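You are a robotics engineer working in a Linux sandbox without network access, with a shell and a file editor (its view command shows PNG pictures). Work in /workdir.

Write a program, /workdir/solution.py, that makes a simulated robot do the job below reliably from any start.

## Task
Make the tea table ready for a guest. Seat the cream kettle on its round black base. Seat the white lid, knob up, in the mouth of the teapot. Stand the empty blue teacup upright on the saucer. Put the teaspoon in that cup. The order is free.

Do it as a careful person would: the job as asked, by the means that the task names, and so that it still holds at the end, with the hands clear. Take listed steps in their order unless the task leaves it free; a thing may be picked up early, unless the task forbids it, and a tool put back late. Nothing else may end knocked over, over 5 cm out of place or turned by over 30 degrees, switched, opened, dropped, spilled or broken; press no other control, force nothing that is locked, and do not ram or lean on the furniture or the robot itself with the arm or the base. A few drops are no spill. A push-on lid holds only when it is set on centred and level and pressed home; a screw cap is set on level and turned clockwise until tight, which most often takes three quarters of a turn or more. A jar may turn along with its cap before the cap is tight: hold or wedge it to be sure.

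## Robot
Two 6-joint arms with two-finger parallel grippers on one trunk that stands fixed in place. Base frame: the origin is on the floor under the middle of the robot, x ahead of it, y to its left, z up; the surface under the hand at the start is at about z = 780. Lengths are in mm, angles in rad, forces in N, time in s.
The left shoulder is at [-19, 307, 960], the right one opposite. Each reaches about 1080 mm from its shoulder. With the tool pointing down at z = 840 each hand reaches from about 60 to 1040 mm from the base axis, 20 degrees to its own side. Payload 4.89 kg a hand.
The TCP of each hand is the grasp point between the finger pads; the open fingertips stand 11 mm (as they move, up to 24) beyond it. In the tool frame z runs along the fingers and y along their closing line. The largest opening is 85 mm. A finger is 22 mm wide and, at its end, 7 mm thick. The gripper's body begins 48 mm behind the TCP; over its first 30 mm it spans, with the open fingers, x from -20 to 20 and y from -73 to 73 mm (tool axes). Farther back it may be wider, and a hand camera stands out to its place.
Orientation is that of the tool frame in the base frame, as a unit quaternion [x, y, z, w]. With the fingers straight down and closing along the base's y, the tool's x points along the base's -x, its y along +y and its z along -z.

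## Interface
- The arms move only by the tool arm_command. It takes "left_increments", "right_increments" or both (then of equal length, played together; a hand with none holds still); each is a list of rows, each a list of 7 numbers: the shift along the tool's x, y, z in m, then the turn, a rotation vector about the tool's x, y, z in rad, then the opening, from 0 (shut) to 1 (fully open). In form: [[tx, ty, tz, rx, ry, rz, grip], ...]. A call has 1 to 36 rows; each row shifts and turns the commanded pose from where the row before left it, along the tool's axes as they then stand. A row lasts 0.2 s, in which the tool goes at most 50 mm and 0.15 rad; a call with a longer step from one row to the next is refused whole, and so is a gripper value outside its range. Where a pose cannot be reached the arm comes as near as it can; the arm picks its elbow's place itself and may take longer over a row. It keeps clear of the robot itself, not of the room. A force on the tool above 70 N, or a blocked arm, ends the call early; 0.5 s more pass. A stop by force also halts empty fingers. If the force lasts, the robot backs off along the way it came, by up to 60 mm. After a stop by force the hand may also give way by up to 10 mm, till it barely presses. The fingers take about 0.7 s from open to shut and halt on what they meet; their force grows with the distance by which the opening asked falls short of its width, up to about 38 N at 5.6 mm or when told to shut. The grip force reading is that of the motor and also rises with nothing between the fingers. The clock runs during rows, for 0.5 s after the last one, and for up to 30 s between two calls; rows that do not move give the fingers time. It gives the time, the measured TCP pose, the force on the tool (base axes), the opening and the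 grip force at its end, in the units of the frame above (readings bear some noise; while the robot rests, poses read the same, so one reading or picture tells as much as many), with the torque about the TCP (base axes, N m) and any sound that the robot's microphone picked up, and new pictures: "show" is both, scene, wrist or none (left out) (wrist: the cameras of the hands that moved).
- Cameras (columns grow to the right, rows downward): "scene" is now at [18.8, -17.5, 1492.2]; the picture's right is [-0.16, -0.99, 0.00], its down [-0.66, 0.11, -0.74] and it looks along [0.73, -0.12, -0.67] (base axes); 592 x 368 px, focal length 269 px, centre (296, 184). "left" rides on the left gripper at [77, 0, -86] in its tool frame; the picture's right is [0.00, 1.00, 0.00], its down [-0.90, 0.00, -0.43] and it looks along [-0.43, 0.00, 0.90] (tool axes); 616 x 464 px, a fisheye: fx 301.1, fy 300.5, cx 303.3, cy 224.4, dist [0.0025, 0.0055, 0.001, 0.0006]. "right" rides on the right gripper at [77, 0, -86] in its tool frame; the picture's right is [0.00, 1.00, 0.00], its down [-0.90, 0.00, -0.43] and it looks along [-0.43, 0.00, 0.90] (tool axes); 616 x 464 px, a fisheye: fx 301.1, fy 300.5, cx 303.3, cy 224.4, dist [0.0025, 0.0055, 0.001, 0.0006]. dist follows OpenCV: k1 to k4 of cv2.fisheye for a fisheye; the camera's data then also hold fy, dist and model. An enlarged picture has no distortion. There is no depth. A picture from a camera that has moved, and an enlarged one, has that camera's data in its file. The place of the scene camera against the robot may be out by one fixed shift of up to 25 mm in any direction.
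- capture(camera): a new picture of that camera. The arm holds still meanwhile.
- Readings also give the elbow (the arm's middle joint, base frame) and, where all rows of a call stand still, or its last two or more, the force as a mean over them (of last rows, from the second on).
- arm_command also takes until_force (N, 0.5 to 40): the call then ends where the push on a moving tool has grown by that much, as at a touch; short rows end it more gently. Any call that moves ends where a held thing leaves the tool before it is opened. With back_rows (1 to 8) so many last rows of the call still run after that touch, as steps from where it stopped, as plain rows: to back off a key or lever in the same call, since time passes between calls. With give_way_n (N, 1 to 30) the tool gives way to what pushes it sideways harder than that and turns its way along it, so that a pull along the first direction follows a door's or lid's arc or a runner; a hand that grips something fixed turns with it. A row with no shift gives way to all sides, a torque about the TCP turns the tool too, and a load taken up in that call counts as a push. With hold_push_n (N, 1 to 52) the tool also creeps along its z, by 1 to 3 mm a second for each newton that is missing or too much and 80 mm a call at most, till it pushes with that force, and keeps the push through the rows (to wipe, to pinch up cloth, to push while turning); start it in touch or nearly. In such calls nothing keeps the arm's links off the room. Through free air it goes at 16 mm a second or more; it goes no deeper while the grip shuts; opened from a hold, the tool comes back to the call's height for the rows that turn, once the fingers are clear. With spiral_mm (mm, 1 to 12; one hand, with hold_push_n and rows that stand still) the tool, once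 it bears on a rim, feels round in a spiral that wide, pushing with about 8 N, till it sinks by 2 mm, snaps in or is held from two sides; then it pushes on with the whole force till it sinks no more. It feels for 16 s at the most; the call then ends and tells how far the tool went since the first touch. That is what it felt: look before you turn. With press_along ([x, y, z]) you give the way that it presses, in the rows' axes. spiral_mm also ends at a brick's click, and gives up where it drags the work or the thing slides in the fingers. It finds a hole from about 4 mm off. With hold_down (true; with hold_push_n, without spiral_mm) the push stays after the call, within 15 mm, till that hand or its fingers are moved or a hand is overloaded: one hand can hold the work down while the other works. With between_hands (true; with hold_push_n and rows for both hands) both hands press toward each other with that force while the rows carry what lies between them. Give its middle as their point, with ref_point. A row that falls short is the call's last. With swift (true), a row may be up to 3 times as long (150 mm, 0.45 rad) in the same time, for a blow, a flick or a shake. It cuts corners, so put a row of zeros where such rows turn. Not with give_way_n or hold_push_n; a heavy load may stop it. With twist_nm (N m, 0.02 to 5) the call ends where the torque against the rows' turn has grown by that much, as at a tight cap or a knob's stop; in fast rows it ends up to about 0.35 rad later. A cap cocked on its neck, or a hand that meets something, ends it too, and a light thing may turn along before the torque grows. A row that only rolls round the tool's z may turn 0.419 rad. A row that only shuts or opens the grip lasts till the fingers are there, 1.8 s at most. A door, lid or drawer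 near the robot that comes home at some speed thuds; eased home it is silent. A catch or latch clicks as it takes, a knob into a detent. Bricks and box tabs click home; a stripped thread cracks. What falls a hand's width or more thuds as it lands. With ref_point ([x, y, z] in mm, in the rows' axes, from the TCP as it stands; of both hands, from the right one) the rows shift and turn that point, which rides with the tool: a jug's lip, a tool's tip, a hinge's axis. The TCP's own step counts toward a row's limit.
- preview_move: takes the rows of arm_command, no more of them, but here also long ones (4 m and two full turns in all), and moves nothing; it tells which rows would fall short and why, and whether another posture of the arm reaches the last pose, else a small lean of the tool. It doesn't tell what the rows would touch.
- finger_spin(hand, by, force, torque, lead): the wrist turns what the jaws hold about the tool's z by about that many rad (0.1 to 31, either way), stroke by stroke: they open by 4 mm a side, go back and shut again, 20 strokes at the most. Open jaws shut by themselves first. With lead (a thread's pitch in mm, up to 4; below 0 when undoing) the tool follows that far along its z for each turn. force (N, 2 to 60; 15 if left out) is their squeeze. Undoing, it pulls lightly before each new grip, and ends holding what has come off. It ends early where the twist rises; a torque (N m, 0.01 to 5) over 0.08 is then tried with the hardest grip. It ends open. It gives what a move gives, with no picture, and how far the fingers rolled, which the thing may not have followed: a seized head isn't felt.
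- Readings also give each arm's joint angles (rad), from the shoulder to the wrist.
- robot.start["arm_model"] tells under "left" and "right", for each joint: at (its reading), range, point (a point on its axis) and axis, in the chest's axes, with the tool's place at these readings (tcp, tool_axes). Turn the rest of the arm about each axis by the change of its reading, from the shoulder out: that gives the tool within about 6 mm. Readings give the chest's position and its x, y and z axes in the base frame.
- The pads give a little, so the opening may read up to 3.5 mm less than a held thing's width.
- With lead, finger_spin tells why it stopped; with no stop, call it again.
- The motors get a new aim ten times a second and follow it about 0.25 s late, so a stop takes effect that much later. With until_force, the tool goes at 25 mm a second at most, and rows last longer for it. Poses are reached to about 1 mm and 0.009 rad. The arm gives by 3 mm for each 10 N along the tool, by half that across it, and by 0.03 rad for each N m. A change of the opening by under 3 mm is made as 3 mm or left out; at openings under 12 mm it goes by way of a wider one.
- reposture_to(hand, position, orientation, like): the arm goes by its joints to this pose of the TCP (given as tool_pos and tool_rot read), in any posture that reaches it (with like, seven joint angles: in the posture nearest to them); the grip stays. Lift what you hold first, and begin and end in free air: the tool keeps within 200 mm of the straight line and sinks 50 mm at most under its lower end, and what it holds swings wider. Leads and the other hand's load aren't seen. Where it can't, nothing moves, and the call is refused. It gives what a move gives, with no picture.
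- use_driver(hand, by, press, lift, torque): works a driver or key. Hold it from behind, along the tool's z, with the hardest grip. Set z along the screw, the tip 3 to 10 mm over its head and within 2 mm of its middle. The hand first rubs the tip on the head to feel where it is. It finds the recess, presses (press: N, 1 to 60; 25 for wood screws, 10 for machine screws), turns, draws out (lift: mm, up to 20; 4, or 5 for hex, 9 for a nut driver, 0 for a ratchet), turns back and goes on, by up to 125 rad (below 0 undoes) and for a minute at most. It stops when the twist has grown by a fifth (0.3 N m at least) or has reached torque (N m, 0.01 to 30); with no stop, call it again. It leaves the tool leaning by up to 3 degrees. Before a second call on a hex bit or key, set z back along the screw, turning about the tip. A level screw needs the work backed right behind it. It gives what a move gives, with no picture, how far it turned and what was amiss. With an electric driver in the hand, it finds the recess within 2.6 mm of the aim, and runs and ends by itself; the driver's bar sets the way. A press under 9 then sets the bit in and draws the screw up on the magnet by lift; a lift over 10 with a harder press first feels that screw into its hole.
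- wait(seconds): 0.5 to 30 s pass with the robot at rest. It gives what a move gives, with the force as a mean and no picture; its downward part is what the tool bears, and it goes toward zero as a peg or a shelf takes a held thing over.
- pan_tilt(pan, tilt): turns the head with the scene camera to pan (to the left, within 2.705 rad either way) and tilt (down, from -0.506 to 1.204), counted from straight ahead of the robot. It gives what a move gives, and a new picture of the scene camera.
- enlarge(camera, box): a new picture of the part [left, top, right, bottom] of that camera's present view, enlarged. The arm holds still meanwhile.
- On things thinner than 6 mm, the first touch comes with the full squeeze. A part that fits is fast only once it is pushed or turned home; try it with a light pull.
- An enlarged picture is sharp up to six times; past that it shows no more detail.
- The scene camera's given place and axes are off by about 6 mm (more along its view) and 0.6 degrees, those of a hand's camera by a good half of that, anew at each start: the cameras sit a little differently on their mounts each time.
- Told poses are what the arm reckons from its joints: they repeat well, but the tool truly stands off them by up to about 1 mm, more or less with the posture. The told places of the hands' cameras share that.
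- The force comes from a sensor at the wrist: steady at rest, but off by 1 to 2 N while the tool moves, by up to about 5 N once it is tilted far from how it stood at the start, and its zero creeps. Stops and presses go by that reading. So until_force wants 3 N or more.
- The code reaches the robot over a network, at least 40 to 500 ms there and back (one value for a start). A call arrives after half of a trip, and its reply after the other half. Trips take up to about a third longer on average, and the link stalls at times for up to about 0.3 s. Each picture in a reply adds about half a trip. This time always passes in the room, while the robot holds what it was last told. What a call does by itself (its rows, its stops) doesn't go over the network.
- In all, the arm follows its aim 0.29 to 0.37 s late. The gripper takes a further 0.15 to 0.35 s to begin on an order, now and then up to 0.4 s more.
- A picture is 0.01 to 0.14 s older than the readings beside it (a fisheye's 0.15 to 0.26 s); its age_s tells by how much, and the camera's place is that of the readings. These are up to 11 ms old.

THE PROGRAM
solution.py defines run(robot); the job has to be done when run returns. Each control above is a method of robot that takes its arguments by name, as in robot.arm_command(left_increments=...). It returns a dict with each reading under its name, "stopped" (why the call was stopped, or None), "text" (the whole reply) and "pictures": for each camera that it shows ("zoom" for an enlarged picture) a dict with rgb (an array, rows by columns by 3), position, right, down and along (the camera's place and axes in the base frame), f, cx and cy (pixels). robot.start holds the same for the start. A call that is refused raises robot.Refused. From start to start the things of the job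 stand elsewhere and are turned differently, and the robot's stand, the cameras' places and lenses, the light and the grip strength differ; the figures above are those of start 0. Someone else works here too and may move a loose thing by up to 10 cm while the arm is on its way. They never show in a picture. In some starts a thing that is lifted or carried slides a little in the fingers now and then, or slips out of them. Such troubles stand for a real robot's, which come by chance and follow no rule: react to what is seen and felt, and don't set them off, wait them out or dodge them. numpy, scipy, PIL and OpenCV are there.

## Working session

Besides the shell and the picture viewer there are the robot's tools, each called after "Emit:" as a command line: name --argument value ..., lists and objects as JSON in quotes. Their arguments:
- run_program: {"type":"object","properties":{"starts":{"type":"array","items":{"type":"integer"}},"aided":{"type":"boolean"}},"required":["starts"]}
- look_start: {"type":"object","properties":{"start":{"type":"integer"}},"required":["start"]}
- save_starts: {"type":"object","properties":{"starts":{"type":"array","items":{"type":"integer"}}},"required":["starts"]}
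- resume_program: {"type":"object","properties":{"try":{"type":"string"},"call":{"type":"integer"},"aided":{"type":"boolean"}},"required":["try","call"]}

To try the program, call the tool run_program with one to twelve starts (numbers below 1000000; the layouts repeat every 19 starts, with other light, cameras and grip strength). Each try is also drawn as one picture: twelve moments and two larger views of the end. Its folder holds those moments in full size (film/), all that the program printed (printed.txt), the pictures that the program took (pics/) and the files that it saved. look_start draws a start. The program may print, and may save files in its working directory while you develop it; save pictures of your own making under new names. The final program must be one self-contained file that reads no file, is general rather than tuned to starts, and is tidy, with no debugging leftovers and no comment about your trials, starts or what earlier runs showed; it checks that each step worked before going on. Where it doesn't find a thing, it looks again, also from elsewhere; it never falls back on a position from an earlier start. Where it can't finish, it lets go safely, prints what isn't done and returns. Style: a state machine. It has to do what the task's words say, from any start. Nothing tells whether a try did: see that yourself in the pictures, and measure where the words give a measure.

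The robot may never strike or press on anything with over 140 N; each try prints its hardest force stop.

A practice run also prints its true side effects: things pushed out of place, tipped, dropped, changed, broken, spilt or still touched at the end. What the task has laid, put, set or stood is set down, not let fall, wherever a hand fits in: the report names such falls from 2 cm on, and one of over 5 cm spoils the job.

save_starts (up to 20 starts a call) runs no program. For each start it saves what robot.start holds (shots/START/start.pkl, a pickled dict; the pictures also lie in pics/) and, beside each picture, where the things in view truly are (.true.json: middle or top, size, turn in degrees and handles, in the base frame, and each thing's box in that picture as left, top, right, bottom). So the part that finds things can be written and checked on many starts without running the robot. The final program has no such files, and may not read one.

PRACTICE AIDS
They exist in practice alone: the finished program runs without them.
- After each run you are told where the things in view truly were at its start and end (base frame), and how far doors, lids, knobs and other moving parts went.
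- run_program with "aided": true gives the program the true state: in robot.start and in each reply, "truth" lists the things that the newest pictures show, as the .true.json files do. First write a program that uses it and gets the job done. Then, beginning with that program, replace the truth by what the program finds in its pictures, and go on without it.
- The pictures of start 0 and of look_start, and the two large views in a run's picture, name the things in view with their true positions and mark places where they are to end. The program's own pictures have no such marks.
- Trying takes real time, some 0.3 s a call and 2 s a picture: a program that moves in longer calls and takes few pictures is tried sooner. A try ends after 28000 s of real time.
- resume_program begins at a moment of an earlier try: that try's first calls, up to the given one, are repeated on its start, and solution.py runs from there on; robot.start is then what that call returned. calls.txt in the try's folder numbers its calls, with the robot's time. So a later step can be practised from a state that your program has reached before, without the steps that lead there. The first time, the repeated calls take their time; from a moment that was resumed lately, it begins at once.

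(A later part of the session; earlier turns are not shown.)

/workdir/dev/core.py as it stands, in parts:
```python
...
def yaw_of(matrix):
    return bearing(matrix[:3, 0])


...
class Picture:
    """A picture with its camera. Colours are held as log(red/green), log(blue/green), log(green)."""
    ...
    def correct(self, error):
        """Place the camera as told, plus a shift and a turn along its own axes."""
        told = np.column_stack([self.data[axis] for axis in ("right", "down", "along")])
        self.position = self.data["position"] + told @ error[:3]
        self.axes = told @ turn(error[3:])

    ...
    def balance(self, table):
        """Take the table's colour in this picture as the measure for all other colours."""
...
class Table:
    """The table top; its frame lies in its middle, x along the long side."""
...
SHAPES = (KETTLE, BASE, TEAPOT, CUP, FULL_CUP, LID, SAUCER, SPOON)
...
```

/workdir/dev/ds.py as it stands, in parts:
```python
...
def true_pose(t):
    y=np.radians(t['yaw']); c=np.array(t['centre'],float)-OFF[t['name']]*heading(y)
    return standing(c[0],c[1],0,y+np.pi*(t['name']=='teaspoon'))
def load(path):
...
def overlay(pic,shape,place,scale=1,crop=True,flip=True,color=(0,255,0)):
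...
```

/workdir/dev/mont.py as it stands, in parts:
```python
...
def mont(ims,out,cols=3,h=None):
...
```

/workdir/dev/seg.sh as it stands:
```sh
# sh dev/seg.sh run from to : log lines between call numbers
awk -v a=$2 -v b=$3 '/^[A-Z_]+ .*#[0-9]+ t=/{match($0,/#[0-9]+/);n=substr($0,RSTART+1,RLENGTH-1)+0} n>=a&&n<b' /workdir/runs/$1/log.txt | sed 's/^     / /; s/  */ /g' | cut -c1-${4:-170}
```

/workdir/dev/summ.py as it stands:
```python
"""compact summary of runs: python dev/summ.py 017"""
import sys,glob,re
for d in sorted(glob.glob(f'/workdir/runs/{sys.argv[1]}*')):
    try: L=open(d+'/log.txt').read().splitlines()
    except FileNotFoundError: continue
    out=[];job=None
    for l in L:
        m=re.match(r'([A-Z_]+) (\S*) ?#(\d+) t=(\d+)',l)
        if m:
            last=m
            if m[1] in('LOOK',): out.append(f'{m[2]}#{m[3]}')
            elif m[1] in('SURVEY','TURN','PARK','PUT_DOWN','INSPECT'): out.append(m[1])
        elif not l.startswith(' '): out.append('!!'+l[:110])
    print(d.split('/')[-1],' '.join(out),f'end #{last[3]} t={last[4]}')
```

Emit:
run_program --starts '[112,110,115,113,107]' --aided true

```text
start 112: the program ran to its end; ended at 433 s after 242 calls; force stops 0; side effects: none; picture: runs/024_start112/film.png
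truly, at the start (base frame, mm): kettle middle [972.0, -550.0, 938.0], turned 43.0 degrees; kettle base middle [1117.0, -294.0, 851.0], turned -127.0 degrees; teapot lid middle [906.0, -243.0, 860.0], turned -12.0 degrees; teapot middle [961.0, -83.0, 899.0], turned 135.0 degrees; floral teacup middle [650.0, -339.0, 868.0], turned -149.0 degrees; floral saucer middle [548.0, -203.0, 849.0], turned -56.0 degrees; teaspoon middle [672.0, -39.0, 847.0], turned 127.0 degrees; floral teacup middle [603.0, 80.0, 868.0], turned 45.0 degrees; Q key middle [419.0, -654.0, 841.0], slid to -0.0 (shut 0.0, open 6.0); A key middle [397.0, -644.0, 833.0], slid to -0.0 (shut 0.0, open 6.0); Z key middle [375.0, -633.0, 825.0], slid to -0.0 (shut 0.0, open 6.0); W key middle [404.0, -669.0, 841.0], slid to -0.0 (shut 0.0, open 6.0); milk jug middle [709.0, 157.0, 890.0], turned 45.0 degrees; S key middle [382.0, -658.0, 833.0], slid to -0.0 (shut 0.0, open 6.0); X key middle [360.0, -648.0, 825.0], slid to -0.0 (shut 0.0, open 6.0); E key middle [389.0, -684.0, 841.0], slid to -0.0 (shut 0.0, open 6.0)
truly, at the end (base frame, mm): kettle middle [1086.0, -286.0, 954.0], turned 165.0 degrees; kettle base middle [1117.0, -294.0, 851.0], turned -127.0 degrees; teapot lid middle [958.0, -80.0, 969.0], turned -14.0 degrees; teapot middle [961.0, -83.0, 899.0], turned 135.0 degrees; floral teacup middle [530.0, -219.0, 873.0], turned -138.0 degrees; floral saucer middle [548.0, -203.0, 849.0], turned -56.0 degrees; teaspoon middle [562.0, -237.0, 897.0], turned 133.0 degrees; floral teacup middle [916.0, -637.0, 1448.0], turned -136.0 degrees; floral teacup middle [603.0, 80.0, 868.0], turned 45.0 degrees; tea tin middle [805.0, -745.0, 1471.0], turned -134.0 degrees
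truly, parts that move: Q key slides from 0 (shut) to 6 (open) mm: -0 at the start, -0 to -0 on the way, -0 at the end; A key slides from 0 (shut) to 6 (open) mm: -0 at the start, -0 to -0 on the way, -0 at the end; Z key slides from 0 (shut) to 6 (open) mm: -0 at the start, -0 to -0 on the way, -0 at the end; W key slides from 0 (shut) to 6 (open) mm: -0 at the start, -0 to -0 on the way, -0 at the end; S key slides from 0 (shut) to 6 (open) mm: -0 at the start, -0 to -0 on the way, -0 at the end; X key slides from 0 (shut) to 6 (open) mm: -0 at the start, -0 to -0 on the way, -0 at the end; E key slides from 0 (shut) to 6 (open) mm: -0 at the start, -0 to -0 on the way, -0 at the end; D key slides from 0 (shut) to 6 (open) mm: -0 at the start, -0 to -0 on the way, -0 at the end

start 110: the program ran to its end; ended at 380 s after 204 calls; force stops 0; side effects: none; picture: runs/024_start110/film.png
truly, at the start (base frame, mm): kettle middle [905.0, -558.0, 938.0], turned -70.0 degrees; kettle base middle [1090.0, -280.0, 851.0], turned -48.0 degrees; teapot lid middle [780.0, -394.0, 860.0], turned -144.0 degrees; teapot middle [917.0, -39.0, 899.0], turned -41.0 degrees; floral teacup middle [678.0, -317.0, 868.0], turned 57.0 degrees; floral saucer middle [419.0, -85.0, 849.0], turned -107.0 degrees; teaspoon middle [643.0, -194.0, 847.0], turned -142.0 degrees; floral teacup middle [599.0, 75.0, 868.0], turned 45.0 degrees; Q key middle [419.0, -654.0, 841.0], slid to -0.0 (shut 0.0, open 6.0); milk jug middle [705.0, 153.0, 890.0], turned 45.0 degrees; W key middle [404.0, -669.0, 841.0], slid to -0.0 (shut 0.0, open 6.0); A key middle [397.0, -643.0, 833.0], slid to -0.0 (shut 0.0, open 6.0); E key middle [390.0, -684.0, 841.0], slid to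 -0.0 (shut 0.0, open 6.0); S key middle [383.0, -658.0, 833.0], slid to -0.0 (shut 0.0, open 6.0); Z key middle [375.0, -633.0, 825.0], slid to -0.0 (shut 0.0, open 6.0); R key middle [375.0, -699.0, 841.0], slid to -0.0 (shut 0.0, open 6.0)
truly, at the end (base frame, mm): kettle middle [1059.0, -272.0, 954.0], turned 164.0 degrees; kettle base middle [1090.0, -280.0, 851.0], turned -48.0 degrees; teapot lid middle [920.0, -41.0, 969.0], turned -141.0 degrees; teapot middle [917.0, -39.0, 899.0], turned -41.0 degrees; floral teacup middle [423.0, -75.0, 873.0], turned 62.0 degrees; floral saucer middle [419.0, -85.0, 849.0], turned -107.0 degrees; teaspoon middle [450.0, -76.0, 896.0], turned -161.0 degrees; floral teacup middle [916.0, -637.0, 1448.0], turned -136.0 degrees; floral teacup middle [599.0, 75.0, 868.0], turned 45.0 degrees; tea tin middle [805.0, -745.0, 1471.0], turned -134.0 degrees; milk jug middle [705.0, 153.0, 890.0], turned 45.0 degrees
truly, parts that move: Q key slides from 0 (shut) to 6 (open) mm: -0 at the start, -0 to -0 on the way, -0 at the end; W key slides from 0 (shut) to 6 (open) mm: -0 at the start, -0 to -0 on the way, -0 at the end; A key slides from 0 (shut) to 6 (open) mm: -0 at the start, -0 to -0 on the way, -0 at the end; E key slides from 0 (shut) to 6 (open) mm: -0 at the start, -0 to -0 on the way, -0 at the end; S key slides from 0 (shut) to 6 (open) mm: -0 at the start, -0 to -0 on the way, -0 at the end; Z key slides from 0 (shut) to 6 (open) mm: -0 at the start, -0 to -0 on the way, -0 at the end; R key slides from 0 (shut) to 6 (open) mm: -0 at the start, -0 to -0 on the way, -0 at the end; D key slides from 0 (shut) to 6 (open) mm: -0 at the start, -0 to -0 on the way, -0 at the end

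start 115: the program ran to its end; ended at 389 s after 203 calls; force stops 0; side effects: none; picture: runs/024_start115/film.png
truly, at the start (base frame, mm): kettle middle [935.0, -606.0, 938.0], turned -115.0 degrees; kettle base middle [1021.0, -284.0, 851.0], turned -164.0 degrees; teapot lid middle [802.0, -395.0, 860.0], turned 116.0 degrees; teapot middle [780.0, 26.0, 899.0], turned -60.0 degrees; floral teacup middle [663.0, -334.0, 868.0], turned -46.0 degrees; floral saucer middle [467.0, -165.0, 849.0], turned 105.0 degrees; teaspoon middle [723.0, -206.0, 847.0], turned 131.0 degrees; Q key middle [419.0, -654.0, 841.0], slid to -0.0 (shut 0.0, open 6.0); A key middle [397.0, -643.0, 833.0], slid to -0.0 (shut 0.0, open 6.0); W key middle [404.0, -669.0, 841.0], slid to -0.0 (shut 0.0, open 6.0); S key middle [383.0, -658.0, 833.0], slid to -0.0 (shut 0.0, open 6.0); Z key middle [375.0, -633.0, 825.0], slid to -0.0 (shut 0.0, open 6.0); E key middle [390.0, -684.0, 841.0], slid to -0.0 (shut 0.0, open 6.0); X key middle [361.0, -648.0, 825.0], slid to -0.0 (shut 0.0, open 6.0); D key middle [368.0, -673.0, 833.0], slid to -0.0 (shut 0.0, open 6.0); floral teacup middle [510.0, 73.0, 868.0], turned 45.0 degrees
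truly, at the end (base frame, mm): kettle middle [990.0, -285.0, 954.0], turned 180.0 degrees; kettle base middle [1021.0, -284.0, 851.0], turned -164.0 degrees; teapot lid middle [783.0, 23.0, 969.0], turned 114.0 degrees; teapot middle [780.0, 26.0, 899.0], turned -60.0 degrees; floral teacup middle [475.0, -174.0, 873.0], turned -47.0 degrees; floral saucer middle [467.0, -165.0, 849.0], turned 104.0 degrees; teaspoon middle [502.0, -166.0, 897.0], turned 175.0 degrees; floral teacup middle [510.0, 73.0, 868.0], turned 45.0 degrees; milk jug middle [615.0, 150.0, 890.0], turned 45.0 degrees; floral teacup middle [916.0, -637.0, 1448.0], turned -136.0 degrees; tea tin middle [805.0, -745.0, 1471.0], turned -134.0 degrees; kettle lid middle [1018.0, -286.0, 1055.0], turned to -0.0 degrees (shut 0.0, open 82.0)
truly, parts that move: Q key slides from 0 (shut) to 6 (open) mm: -0 at the start, -0 to -0 on the way, -0 at the end; A key slides from 0 (shut) to 6 (open) mm: -0 at the start, -0 to -0 on the way, -0 at the end; W key slides from 0 (shut) to 6 (open) mm: -0 at the start, -0 to -0 on the way, -0 at the end; S key slides from 0 (shut) to 6 (open) mm: -0 at the start, -0 to -0 on the way, -0 at the end; Z key slides from 0 (shut) to 6 (open) mm: -0 at the start, -0 to -0 on the way, -0 at the end; E key slides from 0 (shut) to 6 (open) mm: -0 at the start, -0 to -0 on the way, -0 at the end; X key slides from 0 (shut) to 6 (open) mm: -0 at the start, -0 to -0 on the way, -0 at the end; D key slides from 0 (shut) to 6 (open) mm: -0 at the start, -0 to -0 on the way, -0 at the end

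start 113: the program ran to its end; ended at 372 s after 208 calls; force stops 0; side effects: none; picture: runs/024_start113/film.png
truly, at the start (base frame, mm): kettle middle [889.0, -574.0, 938.0], turned 156.0 degrees; kettle base middle [1044.0, -338.0, 851.0], turned -166.0 degrees; teapot lid middle [839.0, -218.0, 860.0], turned 64.0 degrees; teapot middle [885.0, -8.0, 899.0], turned 137.0 degrees; floral teacup middle [796.0, -386.0, 868.0], turned 136.0 degrees; floral saucer middle [503.0, -83.0, 849.0], turned 57.0 degrees; teaspoon middle [771.0, -163.0, 847.0], turned 45.0 degrees; floral teacup middle [595.0, 72.0, 868.0], turned 45.0 degrees; milk jug middle [701.0, 149.0, 890.0], turned 45.0 degrees; Q key middle [419.0, -654.0, 841.0], slid to -0.0 (shut 0.0, open 6.0); A key middle [397.0, -643.0, 833.0], slid to -0.0 (shut 0.0, open 6.0); Z key middle [375.0, -633.0, 825.0], slid to -0.0 (shut 0.0, open 6.0); W key middle [404.0, -669.0, 841.0], slid to -0.0 (shut 0.0, open 6.0); S key middle [383.0, -658.0, 833.0], slid to -0.0 (shut 0.0, open 6.0); X key middle [361.0, -648.0, 825.0], slid to -0.0 (shut 0.0, open 6.0); E key middle [390.0, -684.0, 841.0], slid to -0.0 (shut 0.0, open 6.0)
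truly, at the end (base frame, mm): kettle middle [1015.0, -323.0, 954.0], turned 150.0 degrees; kettle base middle [1044.0, -338.0, 851.0], turned -166.0 degrees; teapot lid middle [883.0, -6.0, 969.0], turned 64.0 degrees; teapot middle [885.0, -8.0, 899.0], turned 137.0 degrees; floral teacup middle [494.0, -76.0, 873.0], turned 138.0 degrees; floral saucer middle [503.0, -83.0, 849.0], turned 57.0 degrees; teaspoon middle [480.0, -109.0, 897.0], turned 48.0 degrees; floral teacup middle [916.0, -637.0, 1448.0], turned -136.0 degrees; floral teacup middle [595.0, 72.0, 868.0], turned 45.0 degrees; tea tin middle [805.0, -745.0, 1471.0], turned -134.0 degrees; milk jug middle [701.0, 149.0, 890.0], turned 45.0 degrees; kettle lid middle [1038.0, -338.0, 1055.0], turned to -0.0 degrees (shut 0.0, open 82.0)
truly, parts that move: Q key slides from 0 (shut) to 6 (open) mm: -0 at the start, -0 to -0 on the way, -0 at the end; A key slides from 0 (shut) to 6 (open) mm: -0 at the start, -0 to -0 on the way, -0 at the end; Z key slides from 0 (shut) to 6 (open) mm: -0 at the start, -0 to -0 on the way, -0 at the end; W key slides from 0 (shut) to 6 (open) mm: -0 at the start, -0 to -0 on the way, -0 at the end; S key slides from 0 (shut) to 6 (open) mm: -0 at the start, -0 to -0 on the way, -0 at the end; X key slides from 0 (shut) to 6 (open) mm: -0 at the start, -0 to -0 on the way, -0 at the end; E key slides from 0 (shut) to 6 (open) mm: -0 at the start, -0 to -0 on the way, -0 at the end; D key slides from 0 (shut) to 6 (open) mm: -0 at the start, -0 to -0 on the way, -0 at the end

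start 107: the program ran to its end; ended at 384 s after 182 calls; force stops 0; side effects: none; picture: runs/024_start107/film.png
truly, at the start (base frame, mm): kettle middle [904.0, -597.0, 938.0], turned 45.0 degrees; kettle base middle [1018.0, -351.0, 851.0], turned 117.0 degrees; teapot lid middle [776.0, -509.0, 860.0], turned 144.0 degrees; teapot middle [889.0, -37.0, 899.0], turned 129.0 degrees; floral teacup middle [598.0, -346.0, 868.0], turned -54.0 degrees; floral saucer middle [486.0, -202.0, 849.0], turned 122.0 degrees; teaspoon middle [834.0, -237.0, 847.0], turned -133.0 degrees; floral teacup middle [511.0, -12.0, 868.0], turned 45.0 degrees; milk jug middle [617.0, 65.0, 890.0], turned 45.0 degrees; kettle lid middle [884.0, -616.0, 1039.0], turned to -0.0 degrees (shut 0.0, open 82.0); Q key middle [419.0, -654.0, 841.0], slid to -0.0 (shut 0.0, open 6.0); W key middle [404.0, -669.0, 841.0], slid to -0.0 (shut 0.0, open 6.0); A key middle [397.0, -644.0, 833.0], slid to -0.0 (shut 0.0, open 6.0); E key middle [389.0, -684.0, 841.0], slid to -0.0 (shut 0.0, open 6.0); S key middle [382.0, -658.0, 833.0], slid to -0.0 (shut 0.0, open 6.0); Z key middle [375.0, -633.0, 825.0], slid to -0.0 (shut 0.0, open 6.0)
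truly, at the end (base frame, mm): kettle middle [987.0, -344.0, 954.0], turned 165.0 degrees; kettle base middle [1018.0, -351.0, 851.0], turned 117.0 degrees; teapot lid middle [889.0, -33.0, 969.0], turned 153.0 degrees; teapot middle [889.0, -37.0, 899.0], turned 129.0 degrees; floral teacup middle [494.0, -212.0, 873.0], turned -49.0 degrees; floral saucer middle [486.0, -202.0, 849.0], turned 122.0 degrees; teaspoon middle [512.0, -180.0, 897.0], turned -139.0 degrees; floral teacup middle [916.0, -637.0, 1448.0], turned -136.0 degrees; milk jug middle [617.0, 65.0, 890.0], turned 45.0 degrees; kettle lid middle [1014.0, -351.0, 1055.0], turned to -0.0 degrees (shut 0.0, open 82.0); tea tin middle [805.0, -745.0, 1471.0], turned -134.0 degrees; floral teacup middle [511.0, -12.0, 868.0], turned 45.0 degrees
truly, parts that move: kettle lid turns from 0 (shut) to 82 (open) degrees: -0 at the start, -0 to -0 on the way, -0 at the end; Q key slides from 0 (shut) to 6 (open) mm: -0 at the start, -0 to -0 on the way, -0 at the end; W key slides from 0 (shut) to 6 (open) mm: -0 at the start, -0 to -0 on the way, -0 at the end; A key slides from 0 (shut) to 6 (open) mm: -0 at the start, -0 to -0 on the way, -0 at the end; E key slides from 0 (shut) to 6 (open) mm: -0 at the start, -0 to -0 on the way, -0 at the end; S key slides from 0 (shut) to 6 (open) mm: -0 at the start, -0 to -0 on the way, -0 at the end; Z key slides from 0 (shut) to 6 (open) mm: -0 at the start, -0 to -0 on the way, -0 at the end; kettle switch turns from 0 (shut) to 14 (open) degrees: -0 at the start, -0 to -0 on the way, 0 at the end
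```

```bash
cd /workdir && python dev/summ.py 024; sh dev/seg.sh 024_start112 36 70
```

```text
024_start107 SURVEY cup#22 spoon#54 lid#86 kettle#114 TURN kettle#134 INSPECT end #181 t=380
024_start110 SURVEY cup#22 spoon#54 !!grasp: a move was cut short (stopped in row 6 (right hand): the held thing left the tool; the commanded pose i PUT_DOWN spoon#72 lid#107 kettle#139 TURN kettle#157 INSPECT end #203 t=377
024_start112 SURVEY cup#22 spoon#52 lid#83 kettle#115 TURN kettle#132 !!check: it found no way there; nothing moved kettle#163 INSPECT !!inspect: the cup does not sit as it should cup#183 !!look: no grip on the cup is within reach cup#189 !!look: no grip on the cup is within reach cup#195 !!look: no grip on the cup is within reach cup#201 !!look: no grip on the cup is within reach cup#207 !!look: no grip on the cup is within reach cup#213 !!look: no grip on the cup is within reach cup#219 !!look: no grip on the cup is within reach cup#225 !!look: no grip on the cup is within reach INSPECT !!Not done: the blue cup on the saucer. end #240 t=430
024_start113 SURVEY cup#22 !!grasp: the fingers missed the cup PUT_DOWN cup#38 spoon#70 !!grasp: the fingers missed the spoon PUT_DOWN spoon#86 !!grasp: the fingers missed the spoon PUT_DOWN spoon#102 lid#134 kettle#162 INSPECT end #207 t=369
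024_start115 SURVEY cup#22 spoon#53 lid#85 !!carry: a move was cut short (stopped in row 7 (right hand): the held thing left the tool; the commanded pose i PUT_DOWN lid#106 kettle#137 TURN kettle#155 INSPECT end #202 t=386
CARRY cup #38 t=72
ALIGN cup #39 t=76
 loose cup 0.83 [ 559.1 -195.5] z40.3 yaw-147 tilt10.6 d[10.8 7.5 4.7] TRUE [ 549.4 -203.2] z31 yaw-147 tilt4
 fit saucer 0.78 [ 548. -203.1] z0.0 yaw0 tilt0.0 d[-0.1 -0.2 0. ] TRUE [ 548. -203.] z0 yaw-56 tilt0
SET_DOWN cup #42 t=80
 #45 stopped: stopped in row 6 (right hand): [[-0.7, -0.1, -1.3]]
 loose cup 0.85 [ 548.8 -199.8] z0.1 yaw-147 tilt2.1 d[ 0.4 3.7 -12.2] TRUE [ 541.7 -207.8] z-2 yaw-150 tilt14
RELEASE cup #47 t=86
 #48 opening 26: w 26.0 ff 0 F [-0.4 -0.5 -0.5]->[-0.1 -0.4 -0.3] tool [ 546. -241.6 917.6]
CHECK cup #49 t=92
 fit cup 0.66 [ 540.5 -207.8] z0.2 yaw-144 tilt0.0 d[-8.4 -8. 0.1] TRUE [ 539.2 -210.7] z5 yaw-138 tilt0
 loose cup 0.92 [ 543.5 -209.7] z0.5 yaw-138 tilt4.7 d[-5.3 -9.9 0.4] TRUE [ 539.2 -210.7] z5 yaw-138 tilt0
 fit saucer 0.66 [ 548. -202.9] z0.0 yaw0 tilt0.0 d[0. 0.2 0. ] TRUE [ 548. -203.] z0 yaw-56 tilt0
CHOOSE cup #52 t=96
LOOK spoon #52 t=96
 find spoon 0.94 [644.3 -0.9] z0.0 yaw-53 tilt0.0 TRUE [643.1 -0.7] z0 yaw-53 tilt0
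 fit spoon 0.95 [644.4 -1. ] z0.0 yaw-53 tilt0.0 d[ 0.1 -0.7 0. ] TRUE [643.1 -0.7] z0 yaw-53 tilt0
 fit spoon 0.96 [644.4 -1. ] z0.0 yaw-53 tilt0.0 d[ 0. -0.1 0. ] TRUE [643.1 -0.7] z0 yaw-53 tilt0
 fit full cup 0.95 [594.6 71.2] z0.0 yaw0 tilt0.0 d[ 0.2 -0.2 0. ] 
 find cup 0.90 [ 539.8 -210.5] z0.0 yaw-138 tilt0.0 TRUE [ 539.2 -210.7] z5 yaw-138 tilt0
 fit cup 0.93 [ 538. -211.] z5.2 yaw-138 tilt0.0 d[-5.5 -1.3 4.7] TRUE [ 539.2 -210.7] z5 yaw-138 tilt0
 fit cup 0.95 [ 538. -211.] z5.2 yaw-138 tilt0.0 d[-1.8 -0.5 5.2] TRUE [ 539.2 -210.7] z5 yaw-138 tilt0
 fit saucer 0.76 [ 547.2 -202.7] z0.0 yaw0 tilt0.0 d[-0.8 0.2 0. ] TRUE [ 548. -203.] z0 yaw-56 tilt0
APPROACH spoon #58 t=104
 #59 opening 30: w 30.0 ff 0 F [-0.2 -0.1 -0.4]->[ 0. 0.1 -0.5] tool [ 561.3 -205.9 1085.7]
 find spoon 0.91 [644. -1.] z0.0 yaw-53 tilt0.0 TRUE [643.1 -0.7] z0 yaw-53 tilt0
 fit spoon 0.92 [643.5 -0.1] z0.0 yaw-53 tilt0.0 d[-0.9 0.8 0. ] TRUE [643.1 -0.7] z0 yaw-53 tilt0
 fit spoon 0.94 [644.1 -1. ] z0.0 yaw-53 tilt0.0 d[0. 0. 0.] TRUE [643.1 -0.7] z0 yaw-53 tilt0
GRASP spoon #62 t=111
 #65 opening 0: w 8.1 ff 21 F [ 0. -0.5 -0.5]->[ 0.9 -0.7 1. ] tool [687.7 -59.3 867.1]
 loose spoon 0.86 [642.5 -0.9] z20.2 yaw-52 tilt0.6 d[-0.9 0.5 -3.8] TRUE [643.8 -0.2] z24 yaw-54 tilt0
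CARRY spoon #68 t=122
ALIGN spoon #69 t=127
 loose spoon 0.89 [ 543.2 -215.7] z90.3 yaw-48 tilt39.0 d[ 1. -0.3 1.9] TRUE [ 532.5 -202.8] z73 yaw-49 tilt45
 fit cup 0.86 [ 538.2 -211.1] z5.0 yaw-137 tilt0.0 d[ 0.2 -0.1 -0.2] TRUE [ 539.2 -210.7] z5 yaw-138 tilt0
```

```bash
cd /workdir && sh dev/seg.sh 024_start112 22 38;  sh dev/seg.sh 024_start112 155 190; grep -h "loose cup" runs/02[124]*/log.txt | cut -c1-150 | head -90
```

```text
CHOOSE #22 t=38
LOOK cup #22 t=38
 find cup 0.95 [ 660.2 -332.5] z0.0 yaw-149 tilt0.0 TRUE [ 660.6 -332.6] z0 yaw-149 tilt0
 fit cup 0.95 [ 660.2 -332.5] z0.0 yaw-149 tilt0.0 d[ 0.2 -0. 0. ] TRUE [ 660.6 -332.6] z0 yaw-149 tilt0
 fit cup 0.95 [ 660.2 -332.5] z0.0 yaw-149 tilt0.0 d[-0. 0. 0.] TRUE [ 660.6 -332.6] z0 yaw-149 tilt0
 find saucer 0.70 [ 548.2 -203. ] z0.0 yaw0 tilt0.0 TRUE [ 548. -203.] z0 yaw-56 tilt0
 fit saucer 0.89 [ 548.2 -202.9] z0.0 yaw0 tilt0.0 d[0.2 0. 0. ] TRUE [ 548. -203.] z0 yaw-56 tilt0
 fit saucer 0.88 [ 548.2 -203. ] z0.0 yaw0 tilt0.0 d[-0. 0. 0.] TRUE [ 548. -203.] z0 yaw-56 tilt0
 fit spoon 0.79 [644.3 -0.3] z0.0 yaw-53 tilt0.0 d[-0.1 0.2 0. ] TRUE [643.1 -0.7] z0 yaw-53 tilt0
APPROACH cup #28 t=54
 #29 opening 26: w 26.4 ff 0 F [-0.1 -0.4 -0.2]->[-0.3 -0.8 -0.3] tool [ 573.3 -191.6 1078.2]
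 find cup 0.82 [ 660. -332.4] z0.0 yaw-149 tilt0.0 TRUE [ 660.6 -332.6] z0 yaw-149 tilt0
 fit cup 0.82 [ 660. -332.4] z0.0 yaw-149 tilt0.0 d[-0.1 0.1 0. ] TRUE [ 660.6 -332.6] z0 yaw-149 tilt0
 fit cup 0.85 [ 660. -332.4] z0.0 yaw-149 tilt0.0 d[ 0. -0. 0.] TRUE [ 660.6 -332.6] z0 yaw-149 tilt0
GRASP cup #32 t=61
 #35 opening 0: w 4.4 ff 18 F [ 0.2 -0.6 -0.4]->[0.3 0.4 0.5] tool [ 660.1 -373.5 902.2]
 loose cup 0.87 [ 660.7 -333.3] z24.3 yaw-147 tilt3.6 d[ 0.8 -0.8 -1.2] TRUE [ 660.4 -334.2] z23 yaw-147 tilt2
SET_DOWN kettle #155 t=312
 #158 stopped: stopped in row 14 (right hand): [[1.1, -0.1, -5.0]]
 loose kettle 0.84 [1117. -294.9] z16.8 yaw165 tilt0.3 d[-0.6 0.3 -0.3] TRUE [1116.4 -293.2] z16 yaw165 tilt0
RELEASE kettle #160 t=320
 #161 opening 51: w 51.2 ff 0 F [ 1.5 -0.5 -6.5]->[ 1.4 -0.8 -0.1] tool [1031.5 -271.7 1010. ]
CHECK kettle #162 t=329
check: it found no way there; nothing moved
RECOVER kettle #163 t=332
CHOOSE kettle #163 t=332
LOOK kettle #163 t=332
 find kettle 0.43 [1131.5 -295.4] z0.0 yaw162 tilt0.0 TRUE [1116.4 -294.2] z16 yaw165 tilt0
 fit kettle 0.82 [1116.5 -293.7] z16.1 yaw165 tilt0.0 d[-0.5 1.2 -0.7] TRUE [1116.4 -294.2] z16 yaw165 tilt0
 fit kettle 0.83 [1117.5 -293.7] z15.0 yaw165 tilt0.0 d[-14. 1.7 15. ] TRUE [1116.4 -294.2] z16 yaw165 tilt0
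 fit lid 0.85 [957.9 -80.2] z109.7 yaw14 tilt0.0 d[-0.1 0.4 0.6] TRUE [958. -80.] z109 yaw-14 tilt0
 find base 0.03 [1084.1 -250.5] z0.0 yaw0 tilt0.0 TRUE [1117. -294.] z0 yaw-127 tilt0
CHECK kettle #171 t=348
 fit kettle 0.80 [1116.2 -293.8] z16.3 yaw165 tilt0.0 d[-1.3 -0.1 1.3] TRUE [1116.4 -294.2] z16 yaw165 tilt0
CHOOSE kettle #174 t=352
INSPECT kettle #174 t=352
CHECK cup #174 t=352
 fit cup 0.95 [ 537.9 -211.3] z6.2 yaw-138 tilt0.0 d[-0.1 0.2 0. ] TRUE [ 539.2 -210.7] z5 yaw-138 tilt0
 fit saucer 0.72 [ 547.3 -203.1] z0.0 yaw0 tilt0.0 d[ 0. -0.3 0. ] TRUE [ 548. -203.] z0 yaw-56 tilt0
 fit cup 0.92 [ 538.1 -211.4] z5.2 yaw-138 tilt0.0 d[ 0.2 -0.1 -1. ] TRUE [ 539.2 -210.7] z5 yaw-138 tilt0
 fit saucer 0.75 [ 547.2 -202.9] z0.0 yaw0 tilt0.0 d[-0.1 0.2 0. ] TRUE [ 548. -203.] z0 yaw-56 tilt0
 fit cup 0.92 [ 538.3 -211.3] z5.2 yaw-138 tilt0.0 d[ 0.1 0.1 -0. ] TRUE [ 539.2 -210.7] z5 yaw-138 tilt0
 fit saucer 0.73 [ 547.3 -203.1] z0.0 yaw0 tilt0.0 d[ 0.1 -0.2 0. ] TRUE [ 548. -203.] z0 yaw-56 tilt0
inspect: the cup does not sit as it should
RECOVER cup #183 t=366
CHOOSE cup #183 t=366
LOOK cup #183 t=366
 find cup 0.91 [ 539.9 -210.3] z0.0 yaw-138 tilt0.0 TRUE [ 539.2 -210.7] z5 yaw-138 tilt0
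 fit cup 0.95 [ 537.9 -211.4] z6.1 yaw-137 tilt0.0 d[-0.3 -0. 0.9] TRUE [ 539.2 -210.7] z5 yaw-138 tilt0
 fit cup 0.95 [ 538.1 -211.3] z5.2 yaw-138 tilt0.0 d[-1.8 -1. 5.2] TRUE [ 539.2 -210.7] z5 yaw-138 tilt0
 fit spoon 0.68 [ 542.9 -208.8] z20.1 yaw-44 tilt0.0 d[ 1.6 6.5 -1.5] TRUE [ 529.3 -201.9] z3 yaw-47 tilt44
 loose spoon 0.91 [ 540.9 -215.1] z21.9 yaw-47 tilt39.4 d[-0.3 0.2 0.3] TRUE [ 529.3 -201.9] z3 yaw-47 tilt44
 find saucer 0.48 [ 550. -204.2] z0.0 yaw0 tilt0.0 TRUE [ 548. -203.] z0 yaw-56 tilt0
 fit saucer 0.75 [ 548.2 -203.4] z0.0 yaw0 tilt0.0 d[ 0.9 -0.4 0. ] TRUE [ 548. -203.] z0 yaw-56 tilt0
 fit saucer 0.67 [ 548.8 -204.5] z0.0 yaw0 tilt0.0 d[-1.3 -0.3 0. ] TRUE [ 548. -203.] z0 yaw-56 tilt0
 fit spoon 0.88 [ 539.4 -213.5] z21.5 yaw-44 tilt0.0 d[-1.5 1.6 -0.4] TRUE [ 529.3 -201.9] z3 yaw-47 tilt44
 loose spoon 0.91 [ 540.9 -214.9] z22.2 yaw-47 tilt39.0 d[-0.1 0.2 0.3] TRUE [ 529.3 -201.9] z3 yaw-47 tilt44
look: no grip on the cup is within reach
RECOVER cup #189 t=373
CHOOSE cup #189 t=373
LOOK cup #189 t=373
 find cup 0.93 [ 540.1 -210.2] z0.0 yaw-138 tilt0.0 TRUE [ 539.2 -210.7] z5 yaw-138 tilt0
 fit cup 0.95 [ 538. -211.1] z5.8 yaw-137 tilt0.0 d[ 0.1 0.3 -0.3] TRUE [ 539.2 -210.7] z5 yaw-138 tilt0
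 fit cup 0.94 [ 538.1 -211. ] z5.2 yaw-138 tilt0.0 d[-1.9 -0.8 5.2] TRUE [ 539.2 -210.7] z5 yaw-138 tilt0
 fit spoon 0.74 [ 543.5 -208.9] z21.6 yaw-44 tilt0.0 d[ 2.6 5.9 -0.6] TRUE [ 529.3 -201.9] z3 yaw-47 tilt44
 loose spoon 0.91 [ 540.7 -214.8] z22.7 yaw-47 tilt38.8 d[-0.1 0.1 0.6] TRUE [ 529.3 -201.9] z3 yaw-47 tilt44
 find saucer 0.44 [ 548.3 -203. ] z0.0 yaw0 tilt0.0 TRUE [ 548. -203.] z0 yaw-56 tilt0
 fit saucer 0.69 [ 548.2 -203.2] z0.0 yaw0 tilt0.0 d[-0. 0.2 0. ] TRUE [ 548. -203.] z0 yaw-56 tilt0
 fit saucer 0.68 [ 548.2 -203.2] z0.0 yaw0 tilt0.0 d[-0.1 -0.3 0. ] TRUE [ 548. -203.] z0 yaw-56 tilt0
 fit spoon 0.86 [ 539.5 -213.7] z21.8 yaw-44 tilt0.0 d[-1.2 1.1 -0.9] TRUE [ 529.3 -201.9] z3 yaw-47 tilt44
 loose spoon 0.91 [ 540.7 -215.1] z22.7 yaw-47 tilt39.0 d[ 0. -0.2 0. ] TRUE [ 529.3 -201.9] z3 yaw-47 tilt44
look: no grip on the cup is within reach
     loose cup 0.99 [ 623.  -336.7] z22.7 yaw-62 tilt1.4 d[ 0.5  3.4 -2.1]  TRUE [ 623.2 -338.1] z21 yaw-62 tilt1
     loose cup 0.97 [ 519.2 -154.2] z35.0 yaw-60 tilt0.7 d[-0.1  0.1  0.1]  TRUE [ 518.8 -155.3] z35 yaw-60 tilt0
     loose cup 0.99 [ 518.9 -152.9] z4.8 yaw-60 tilt0.2 d[-0.   0.1 -0.2]  TRUE [ 518.8 -153.3] z5 yaw-60 tilt1
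     loose cup 0.93 [ 642.3 -251.7] z23.8 yaw-45 tilt1.3 d[-1.7  3.  -1.1]  TRUE [ 642.5 -250.9] z23 yaw-47 tilt1
     loose cup 0.96 [512.1 -67.3] z34.0 yaw-45 tilt0.7 d[0.  0.3 0. ]  TRUE [512.5 -66.9] z33 yaw-47 tilt1
     loose cup 0.99 [511.9 -66.3] z4.6 yaw-45 tilt0.1 d[-0.1  0.1 -0.6]  TRUE [511.5 -64.9] z5 yaw-47 tilt1
     loose cup 0.87 [ 676.2 -344.9] z26.4 yaw-133 tilt4.0 d[0.8 5.5 1.7]  TRUE [ 675.8 -347.2] z22 yaw-135 tilt1
     loose cup 0.86 [ 548.  -184.4] z33.4 yaw-135 tilt1.0 d[ 0.5  0.2 -0.2]  TRUE [ 548.1 -186.5] z29 yaw-137 tilt3
     loose cup 0.88 [ 546.7 -184.6] z8.4 yaw-135 tilt0.2 d[-0.1 -0.2 -0.7]  TRUE [ 547.1 -185.5] z3 yaw-137 tilt4
     loose cup 0.90 [693.7 222.6] z22.6 yaw115 tilt1.7 d[-1.4 -2.4 -1.6]  TRUE [694.4 222.9] z21 yaw116 tilt1
     loose cup 0.89 [445.7 270.4] z34.5 yaw120 tilt0.5 d[-0.3 -0.6 -0.2]  TRUE [447.4 270.4] z34 yaw121 tilt1
     loose cup 0.90 [446.1 269.1] z4.4 yaw120 tilt0.4 d[ 0.1 -0.1 -0.2]  TRUE [447.6 268.5] z5 yaw122 tilt0
     loose cup 0.93 [ 616.2 -324.1] z24.4 yaw-78 tilt1.4 d[-0.2  2.8 -0.5]  TRUE [ 616.6 -323.8] z23 yaw-79 tilt1
     loose cup 0.92 [653.2 -65.3] z35.2 yaw-75 tilt0.6 d[-0.4  0.4  0.1]  TRUE [654. -65.] z35 yaw-76 tilt0
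     loose cup 0.94 [652.9 -65.8] z5.5 yaw-75 tilt0.3 d[ 0.1 -0.   0.1]  TRUE [654. -65.] z4 yaw-76 tilt1
     loose cup 0.92 [ 772.9 -457.6] z23.2 yaw-116 tilt1.8 d[ 0.6  2.4 -2.2]  TRUE [ 772.8 -457.1] z23 yaw-118 tilt1
     loose cup 0.90 [ 430.2 -115.2] z35.8 yaw-101 tilt1.3 d[-0.5  0.6  0.2]  TRUE [ 430.8 -113.9] z34 yaw-103 tilt2
     loose cup 0.88 [ 432.9 -115.1] z4.9 yaw-105 tilt0.3 d[ 0.2 -0.6 -0.5]  TRUE [ 432.4 -114.1] z4 yaw-106 tilt1
     loose cup 0.95 [ 664.2 -352.5] z22.2 yaw24 tilt0.8 d[ 0.6  0.4 -2.9]  TRUE [ 662.8 -350.2] z24 yaw25 tilt1
     loose cup 0.92 [ 530.5 -233.2] z35.6 yaw30 tilt1.3 d[-0.7  1.7  1.1]  TRUE [ 529.4 -233.4] z35 yaw31 tilt1
     loose cup 0.89 [ 533.5 -234.6] z3.8 yaw30 tilt2.4 d[ 3.2 -0.9 -0.5]  TRUE [ 529.3 -233.2] z5 yaw30 tilt0
     loose cup 0.92 [ 652.3 -393.3] z24.7 yaw-11 tilt1.8 d[-0.7 -4.2  0.3]  TRUE [ 651.8 -390.6] z23 yaw-11 tilt1
     loose cup 0.93 [ 566.5 -184.2] z34.9 yaw0 tilt0.7 d[ 0.5 -0.4  0.2]  TRUE [ 565.6 -182. ] z32 yaw0 tilt1
     loose cup 0.92 [ 566.5 -182.3] z6.1 yaw-0 tilt0.9 d[-0.9  0.3 -0.5]  TRUE [ 566.6 -181. ] z3 yaw0 tilt2
     loose cup 0.83 [ 635.8 -330.6] z20.0 yaw-140 tilt0.3 d[-0.4 -1.3 -4.4]  TRUE [ 636.5 -331. ] z22 yaw-140 tilt1
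     loose cup 0.87 [608.  -75.1] z36.3 yaw-135 tilt0.4 d[-0.  -0.4  1. ]  TRUE [608.8 -75.2] z37 yaw-135 tilt1
     loose cup 0.82 [607.9 -71. ] z-0.8 yaw-135 tilt1.6 d[-0.3  2.8 -3.3]  TRUE [608.8 -74.2] z5 yaw-135 tilt0
     loose cup 0.84 [608.5 -67.8] z-1.5 yaw-133 tilt3.2 d[ 0.5  3.3 -0.7]  TRUE [608.8 -74.2] z5 yaw-135 tilt0
     loose cup 0.83 [ 633.3 -338.2] z20.5 yaw-140 tilt0.8 d[-0.2 -1.5 -4.5]  TRUE [ 633.5 -338. ] z22 yaw-140 tilt2
     loose cup 0.88 [606.3 -73.9] z36.3 yaw-134 tilt0.8 d[-0.8  0.4  0.4]  TRUE [607.8 -74.2] z38 yaw-135 tilt1
     loose cup 0.87 [608.5 -75.8] z3.9 yaw-135 tilt0.3 d[ 0.1 -1.   1.1]  TRUE [608.8 -75.2] z4 yaw-135 tilt1
     loose cup 0.93 [ 637.3 -295.4] z20.0 yaw45 tilt1.2 d[ 1.9  0.6 -4.5]  TRUE [ 635.4 -298.9] z22 yaw46 tilt1
     loose cup 0.86 [ 475.6 -171.6] z32.8 yaw45 tilt0.4 d[ 1.5  2.4 -2.1]  TRUE [ 472.4 -176.9] z36 yaw46 tilt2
     loose cup 0.86 [ 474.  -175.9] z0.7 yaw45 tilt0.8 d[-0.8 -0.6  0.8]  TRUE [ 472.4 -180.9] z3 yaw46 tilt2
     loose cup 0.99 [ 588.6 -252.9] z23.2 yaw-39 tilt1.0 d[-1.6  3.1 -1.6]  TRUE [ 588.5 -253. ] z23 yaw-40 tilt1
     loose cup 0.99 [ 427.9 -114.4] z35.8 yaw-30 tilt0.5 d[-0.2  0.6  0.7]  TRUE [ 428.4 -115.6] z35 yaw-31 tilt0
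     loose cup 0.97 [ 427.3 -114.9] z5.0 yaw-30 tilt0.2 d[ 0.1 -0.2 -0.8]  TRUE [ 427.5 -114.4] z5 yaw-32 tilt1
     loose cup 0.92 [ 637.8 -355.3] z22.1 yaw-43 tilt0.9 d[ 0.4 -2.8 -2.3]  TRUE [ 636.8 -354.7] z22 yaw-42 tilt1
     loose cup 0.92 [ 528.5 -203.8] z34.3 yaw-45 tilt0.4 d[-0.3  0.  -0.3]  TRUE [ 528.1 -203.4] z35 yaw-44 tilt1
     loose cup 0.90 [ 528.  -205.1] z4.1 yaw-45 tilt0.4 d[-0.1 -0.2  0.4]  TRUE [ 528.1 -205.4] z5 yaw-44 tilt0
     loose cup 0.96 [ 739.8 -334. ] z22.4 yaw8 tilt2.1 d[ 0.7 -2.8 -1.5]  TRUE [ 739.8 -333.2] z22 yaw10 tilt2
     loose cup 0.97 [490.2 -46.6] z37.4 yaw15 tilt0.2 d[-0.1 -0.4  0.3]  TRUE [490.1 -46.6] z37 yaw17 tilt1
     loose cup 0.99 [488.5 -46.6] z4.5 yaw15 tilt0.2 d[-0.  -0.1 -0.3]  TRUE [489.1 -46.6] z4 yaw17 tilt1
     loose cup 0.77 [ 640.  -250.1] z5.1 yaw-46 tilt1.3 d[ -4.1   4.  -20.7]  TRUE [ 639.4 -248.1] z-11 yaw-46 tilt12
     loose cup 0.93 [ 596.6 -190.9] z23.7 yaw-49 tilt1.1 d[-1.7 -1.9 -1. ]  TRUE [ 596.7 -189.8] z23 yaw-48 tilt1
     loose cup 1.00 [512.9 -64.6] z33.9 yaw-45 tilt0.9 d[-0.7  0.4 -1.4]  TRUE [513.1 -64.4] z32 yaw-44 tilt1
     loose cup 0.96 [512.8 -65.5] z5.3 yaw-45 tilt0.2 d[-0.4 -0.1 -0.2]  TRUE [512.1 -65.4] z5 yaw-44 tilt0
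     loose cup 0.85 [ 648.5 -355. ] z21.6 yaw87 tilt1.6 d[-1.6 -2.2 -3.4]  TRUE [ 649.8 -355.4] z20 yaw89 tilt1
     loose cup 0.86 [600.5 -74.5] z35.9 yaw91 tilt0.1 d[ 0.2 -0.2 -0.3]  TRUE [601.6 -75.4] z36 yaw93 tilt0
     loose cup 0.90 [600.5 -74.6] z4.6 yaw90 tilt0.4 d[ 0.2 -0.2 -0.1]  TRUE [601.4 -75.4] z5 yaw92 tilt0
     loose cup 0.91 [ 589.6 -334.5] z23.6 yaw-53 tilt2.0 d[-0.4  2.9 -1.1]  TRUE [ 589.1 -334.7] z21 yaw-56 tilt2
     loose cup 0.97 [ 485.9 -203.8] z34.5 yaw-45 tilt0.3 d[ 0.1  0.4 -0. ]  TRUE [ 485.7 -203.8] z34 yaw-48 tilt1
     loose cup 0.93 [ 486.3 -203. ] z4.9 yaw-45 tilt0.2 d[ 0.1 -0.2 -0.5]  TRUE [ 485.7 -201.8] z5 yaw-48 tilt1
     loose cup 0.95 [ 672.3 -330.7] z23.3 yaw56 tilt1.6 d[ 1.  -3.1 -0.9]  TRUE [ 671.2 -330.4] z22 yaw57 tilt1
     loose cup 0.93 [419.7 -84.2] z37.1 yaw60 tilt0.3 d[-0.1 -0.4 -0.4]  TRUE [419.  -83.8] z36 yaw61 tilt1
     loose cup 0.93 [417.4 -85.7] z4.9 yaw60 tilt0.3 d[0.1 0.6 0.2]  TRUE [417.  -85.8] z4 yaw61 tilt1
     loose cup 0.87 [ 660.7 -333.3] z24.3 yaw-147 tilt3.6 d[ 0.8 -0.8 -1.2]  TRUE [ 660.4 -334.2] z23 yaw-147 tilt2
     loose cup 0.83 [ 559.1 -195.5] z40.3 yaw-147 tilt10.6 d[10.8  7.5  4.7]  TRUE [ 549.4 -203.2] z31 yaw-147 tilt4
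     loose cup 0.85 [ 548.8 -199.8] z0.1 yaw-147 tilt2.1 d[  0.4   3.7 -12.2]  TRUE [ 541.7 -207.8] z-2 yaw-150 tilt14
     loose cup 0.92 [ 543.5 -209.7] z0.5 yaw-138 tilt4.7 d[-5.3 -9.9  0.4]  TRUE [ 539.2 -210.7] z5 yaw-138 tilt0
     loose cup 0.86 [ 753.9 -389. ] z22.8 yaw138 tilt2.4 d[-0.3 -3.4 -2.3]  TRUE [ 754.5 -389. ] z21 yaw140 tilt1
     loose cup 0.88 [502.5 -83. ] z34.6 yaw135 tilt0.1 d[ 0.4 -0.1 -0.5]  TRUE [503.1 -83.5] z34 yaw137 tilt1
     loose cup 0.88 [503.  -83.3] z4.6 yaw135 tilt0.3 d[ 0.  -0.4 -0.1]  TRUE [503.1 -83.5] z5 yaw137 tilt1
     loose cup 1.00 [ 653.9 -322.5] z23.6 yaw-45 tilt1.3 d[-0.7  2.6 -1.3]  TRUE [ 653.5 -322.9] z22 yaw-47 tilt1
     loose cup 0.99 [ 466.2 -166.3] z33.3 yaw-45 tilt0.2 d[-0.2  0.3 -0.2]  TRUE [ 465.4 -166.1] z33 yaw-46 tilt1
     loose cup 0.96 [ 467.4 -165.3] z5.1 yaw-45 tilt0.2 d[ 0.4 -0.1  0.3]  TRUE [ 467.4 -165.1] z5 yaw-46 tilt1
```

```bash
cd /workdir && ls -la runs/*/log.pkl | awk '{print $5,$9}' | tail -30; cat dev/ds.py | head -60; cat dev/mont.py
```

```text
23935519 runs/003_start1/log.pkl
3431896 runs/008_start11/log.pkl
35406230 runs/013_start3/log.pkl
37640150 runs/014_start1/log.pkl
21671556 runs/014_start9/log.pkl
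27377067 runs/021_start14/log.pkl
47910089 runs/024_start107/log.pkl
52472764 runs/024_start110/log.pkl
70733471 runs/024_start112/log.pkl
54755992 runs/024_start113/log.pkl
52472443 runs/024_start115/log.pkl
import sys,pickle; sys.path.insert(0,'/workdir/dev')
from core import *
from mont import mont
np.set_printoptions(precision=2,suppress=True,linewidth=170)
OFF={'floral saucer':0,'floral teacup':12.4,'teaspoon':-48,'teapot lid':0,'teapot':-3,'kettle base':0,'kettle':31.5}
SH={'kettle':KETTLE,'kettle base':BASE,'teapot':TEAPOT,'floral teacup':CUP,'teapot lid':LID,'floral saucer':SAUCER,'teaspoon':SPOON}
def true_pose(t):
    y=np.radians(t['yaw']); c=np.array(t['centre'],float)-OFF[t['name']]*heading(y)
    return standing(c[0],c[1],0,y+np.pi*(t['name']=='teaspoon'))
def load(path):
    d=pickle.load(open(path,'rb'))
    table=Table(*d['table'][:2,3],yaw_of(d['table']))
    def mk(data,tool):
        p=Picture(data,tool);p.correct(d['err']);p.balance(table);return p
    d['T']=table;d['S']=[mk(*x) for x in d['survey']];d['C']={n:mk(*x) for n,x in d['close'].items()}
    d['V']=[(n,mk(a,b)) for n,a,b in d.get('sideviews',[])]
    d['P']={n:true_pose(t) for n,t in d['truth'].items() if n in OFF}
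    return d
def overlay(pic,shape,place,scale=1,crop=True,flip=True,color=(0,255,0)):
    im=cv2.resize(np.ascontiguousarray(pic.data['rgb'][...,::-1]),None,fx=scale,fy=scale,interpolation=cv2.INTER_CUBIC)
    im=np.clip(255*(im/255.)**.75,0,255).astype(np.uint8)
    pts,nr=shape.contour(apply(np.linalg.inv(place),pic.position))
    w=apply(place,pts);w=w[pic.shows(w)]
    if not len(w): return im
    px=pic.project(w)*scale-.5
    for u,v in px: cv2.circle(im,(int(u*16),int(v*16)),16,color,-1,cv2.LINE_AA,4)
    if crop:
        c=(px.min(0)+px.max(0))/2;h=(px.max(0)-px.min(0)).max()/2+25
        im=cv2.getRectSubPix(im,(int(2*h),int(2*h)),tuple(c))
    return np.ascontiguousarray(im[::-1,::-1]) if flip else im
import sys,cv2,numpy as np
def mont(ims,out,cols=3,h=None):
    ims=[cv2.imread(i) if isinstance(i,str) else i for i in ims]
    if h: ims=[cv2.resize(i,(int(i.shape[1]*h/i.shape[0]),h),interpolation=cv2.INTER_AREA) for i in ims]
    H=max(i.shape[0] for i in ims);W=max(i.shape[1] for i in ims)
    P=[]
    for i in ims:
        p=np.zeros((H,W,3),np.uint8);p[:i.shape[0],:i.shape[1]]=i if i.ndim==3 else i[...,None];P.append(p)
    cols=min(cols,len(P))
    while len(P)%cols:P.append(np.zeros_like(P[0]))
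    cv2.imwrite(out,np.vstack([np.hstack(P[k:k+cols]) for k in range(0,len(P),cols)]))
if __name__=='__main__':
    mont(sys.argv[4:],sys.argv[1],int(sys.argv[2]),int(sys.argv[3]) or None)
```

```bash
cd /workdir && cat > dev/inhand.py <<'E'
"""in-hand pictures with fit (green) and truth (red): python dev/inhand.py run name n n n"""
import sys; sys.path.insert(0,'/workdir/dev')
from ds import *
def loadrun(run):
    d=pickle.load(open(f'/workdir/runs/{run}/log.pkl','rb'));table=Table(*d['table'][:2,3],yaw_of(d['table']))
    def mk(e):
        p=Picture(e['data'],e['tool'],e['opening']);p.correct(d['err']);p.balance(table);return p
    return d,mk
def tpose(t):
    p=true_pose(t);p[2,3]=np.mean(t['foot_top_z'])-{'floral teacup':27.8,'teapot lid':20.2}.get(t['name'],0);return p
if __name__=='__main__':
    d,mk=loadrun(sys.argv[1]);name=sys.argv[2];S={s.name:s for s in SHAPES}[name];ims=[]
    for n in map(int,sys.argv[3:]):
        e=min(d['pics'],key=lambda e:abs(e['n']-n));p=mk(e)
        f=[f for f in d['fits'] if f[0]==e['n'] and f[1]==name]
        ims.append(overlay(p,S,f[-1][3],1,False,False))
        if name in e['truth']: ims.append(overlay(p,S,tpose(e['truth'][name]),1,False,False,(0,0,255)));print(e['n'],e['truth'][name])
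    mont(ims,'/tmp/v1.png',2)
E
python dev/inhand.py 024_start112 cup 38 41
```

```text
38 {'name': 'floral teacup', 'centre': [650.0, -341.0, 892.0], 'size': [108.0, 80.0, 56.0], 'yaw': -147.0, 'tilt': 2, 'foot_top_z': [863.0, 921.0], 'handles': [[608.0, -368.0, 900.0]]}
41 {'name': 'floral teacup', 'centre': [539.0, -210.0, 904.0], 'size': [108.0, 80.0, 56.0], 'yaw': -147.0, 'tilt': 4, 'foot_top_z': [871.0, 936.0], 'handles': [[498.0, -237.0, 915.0]]}
```

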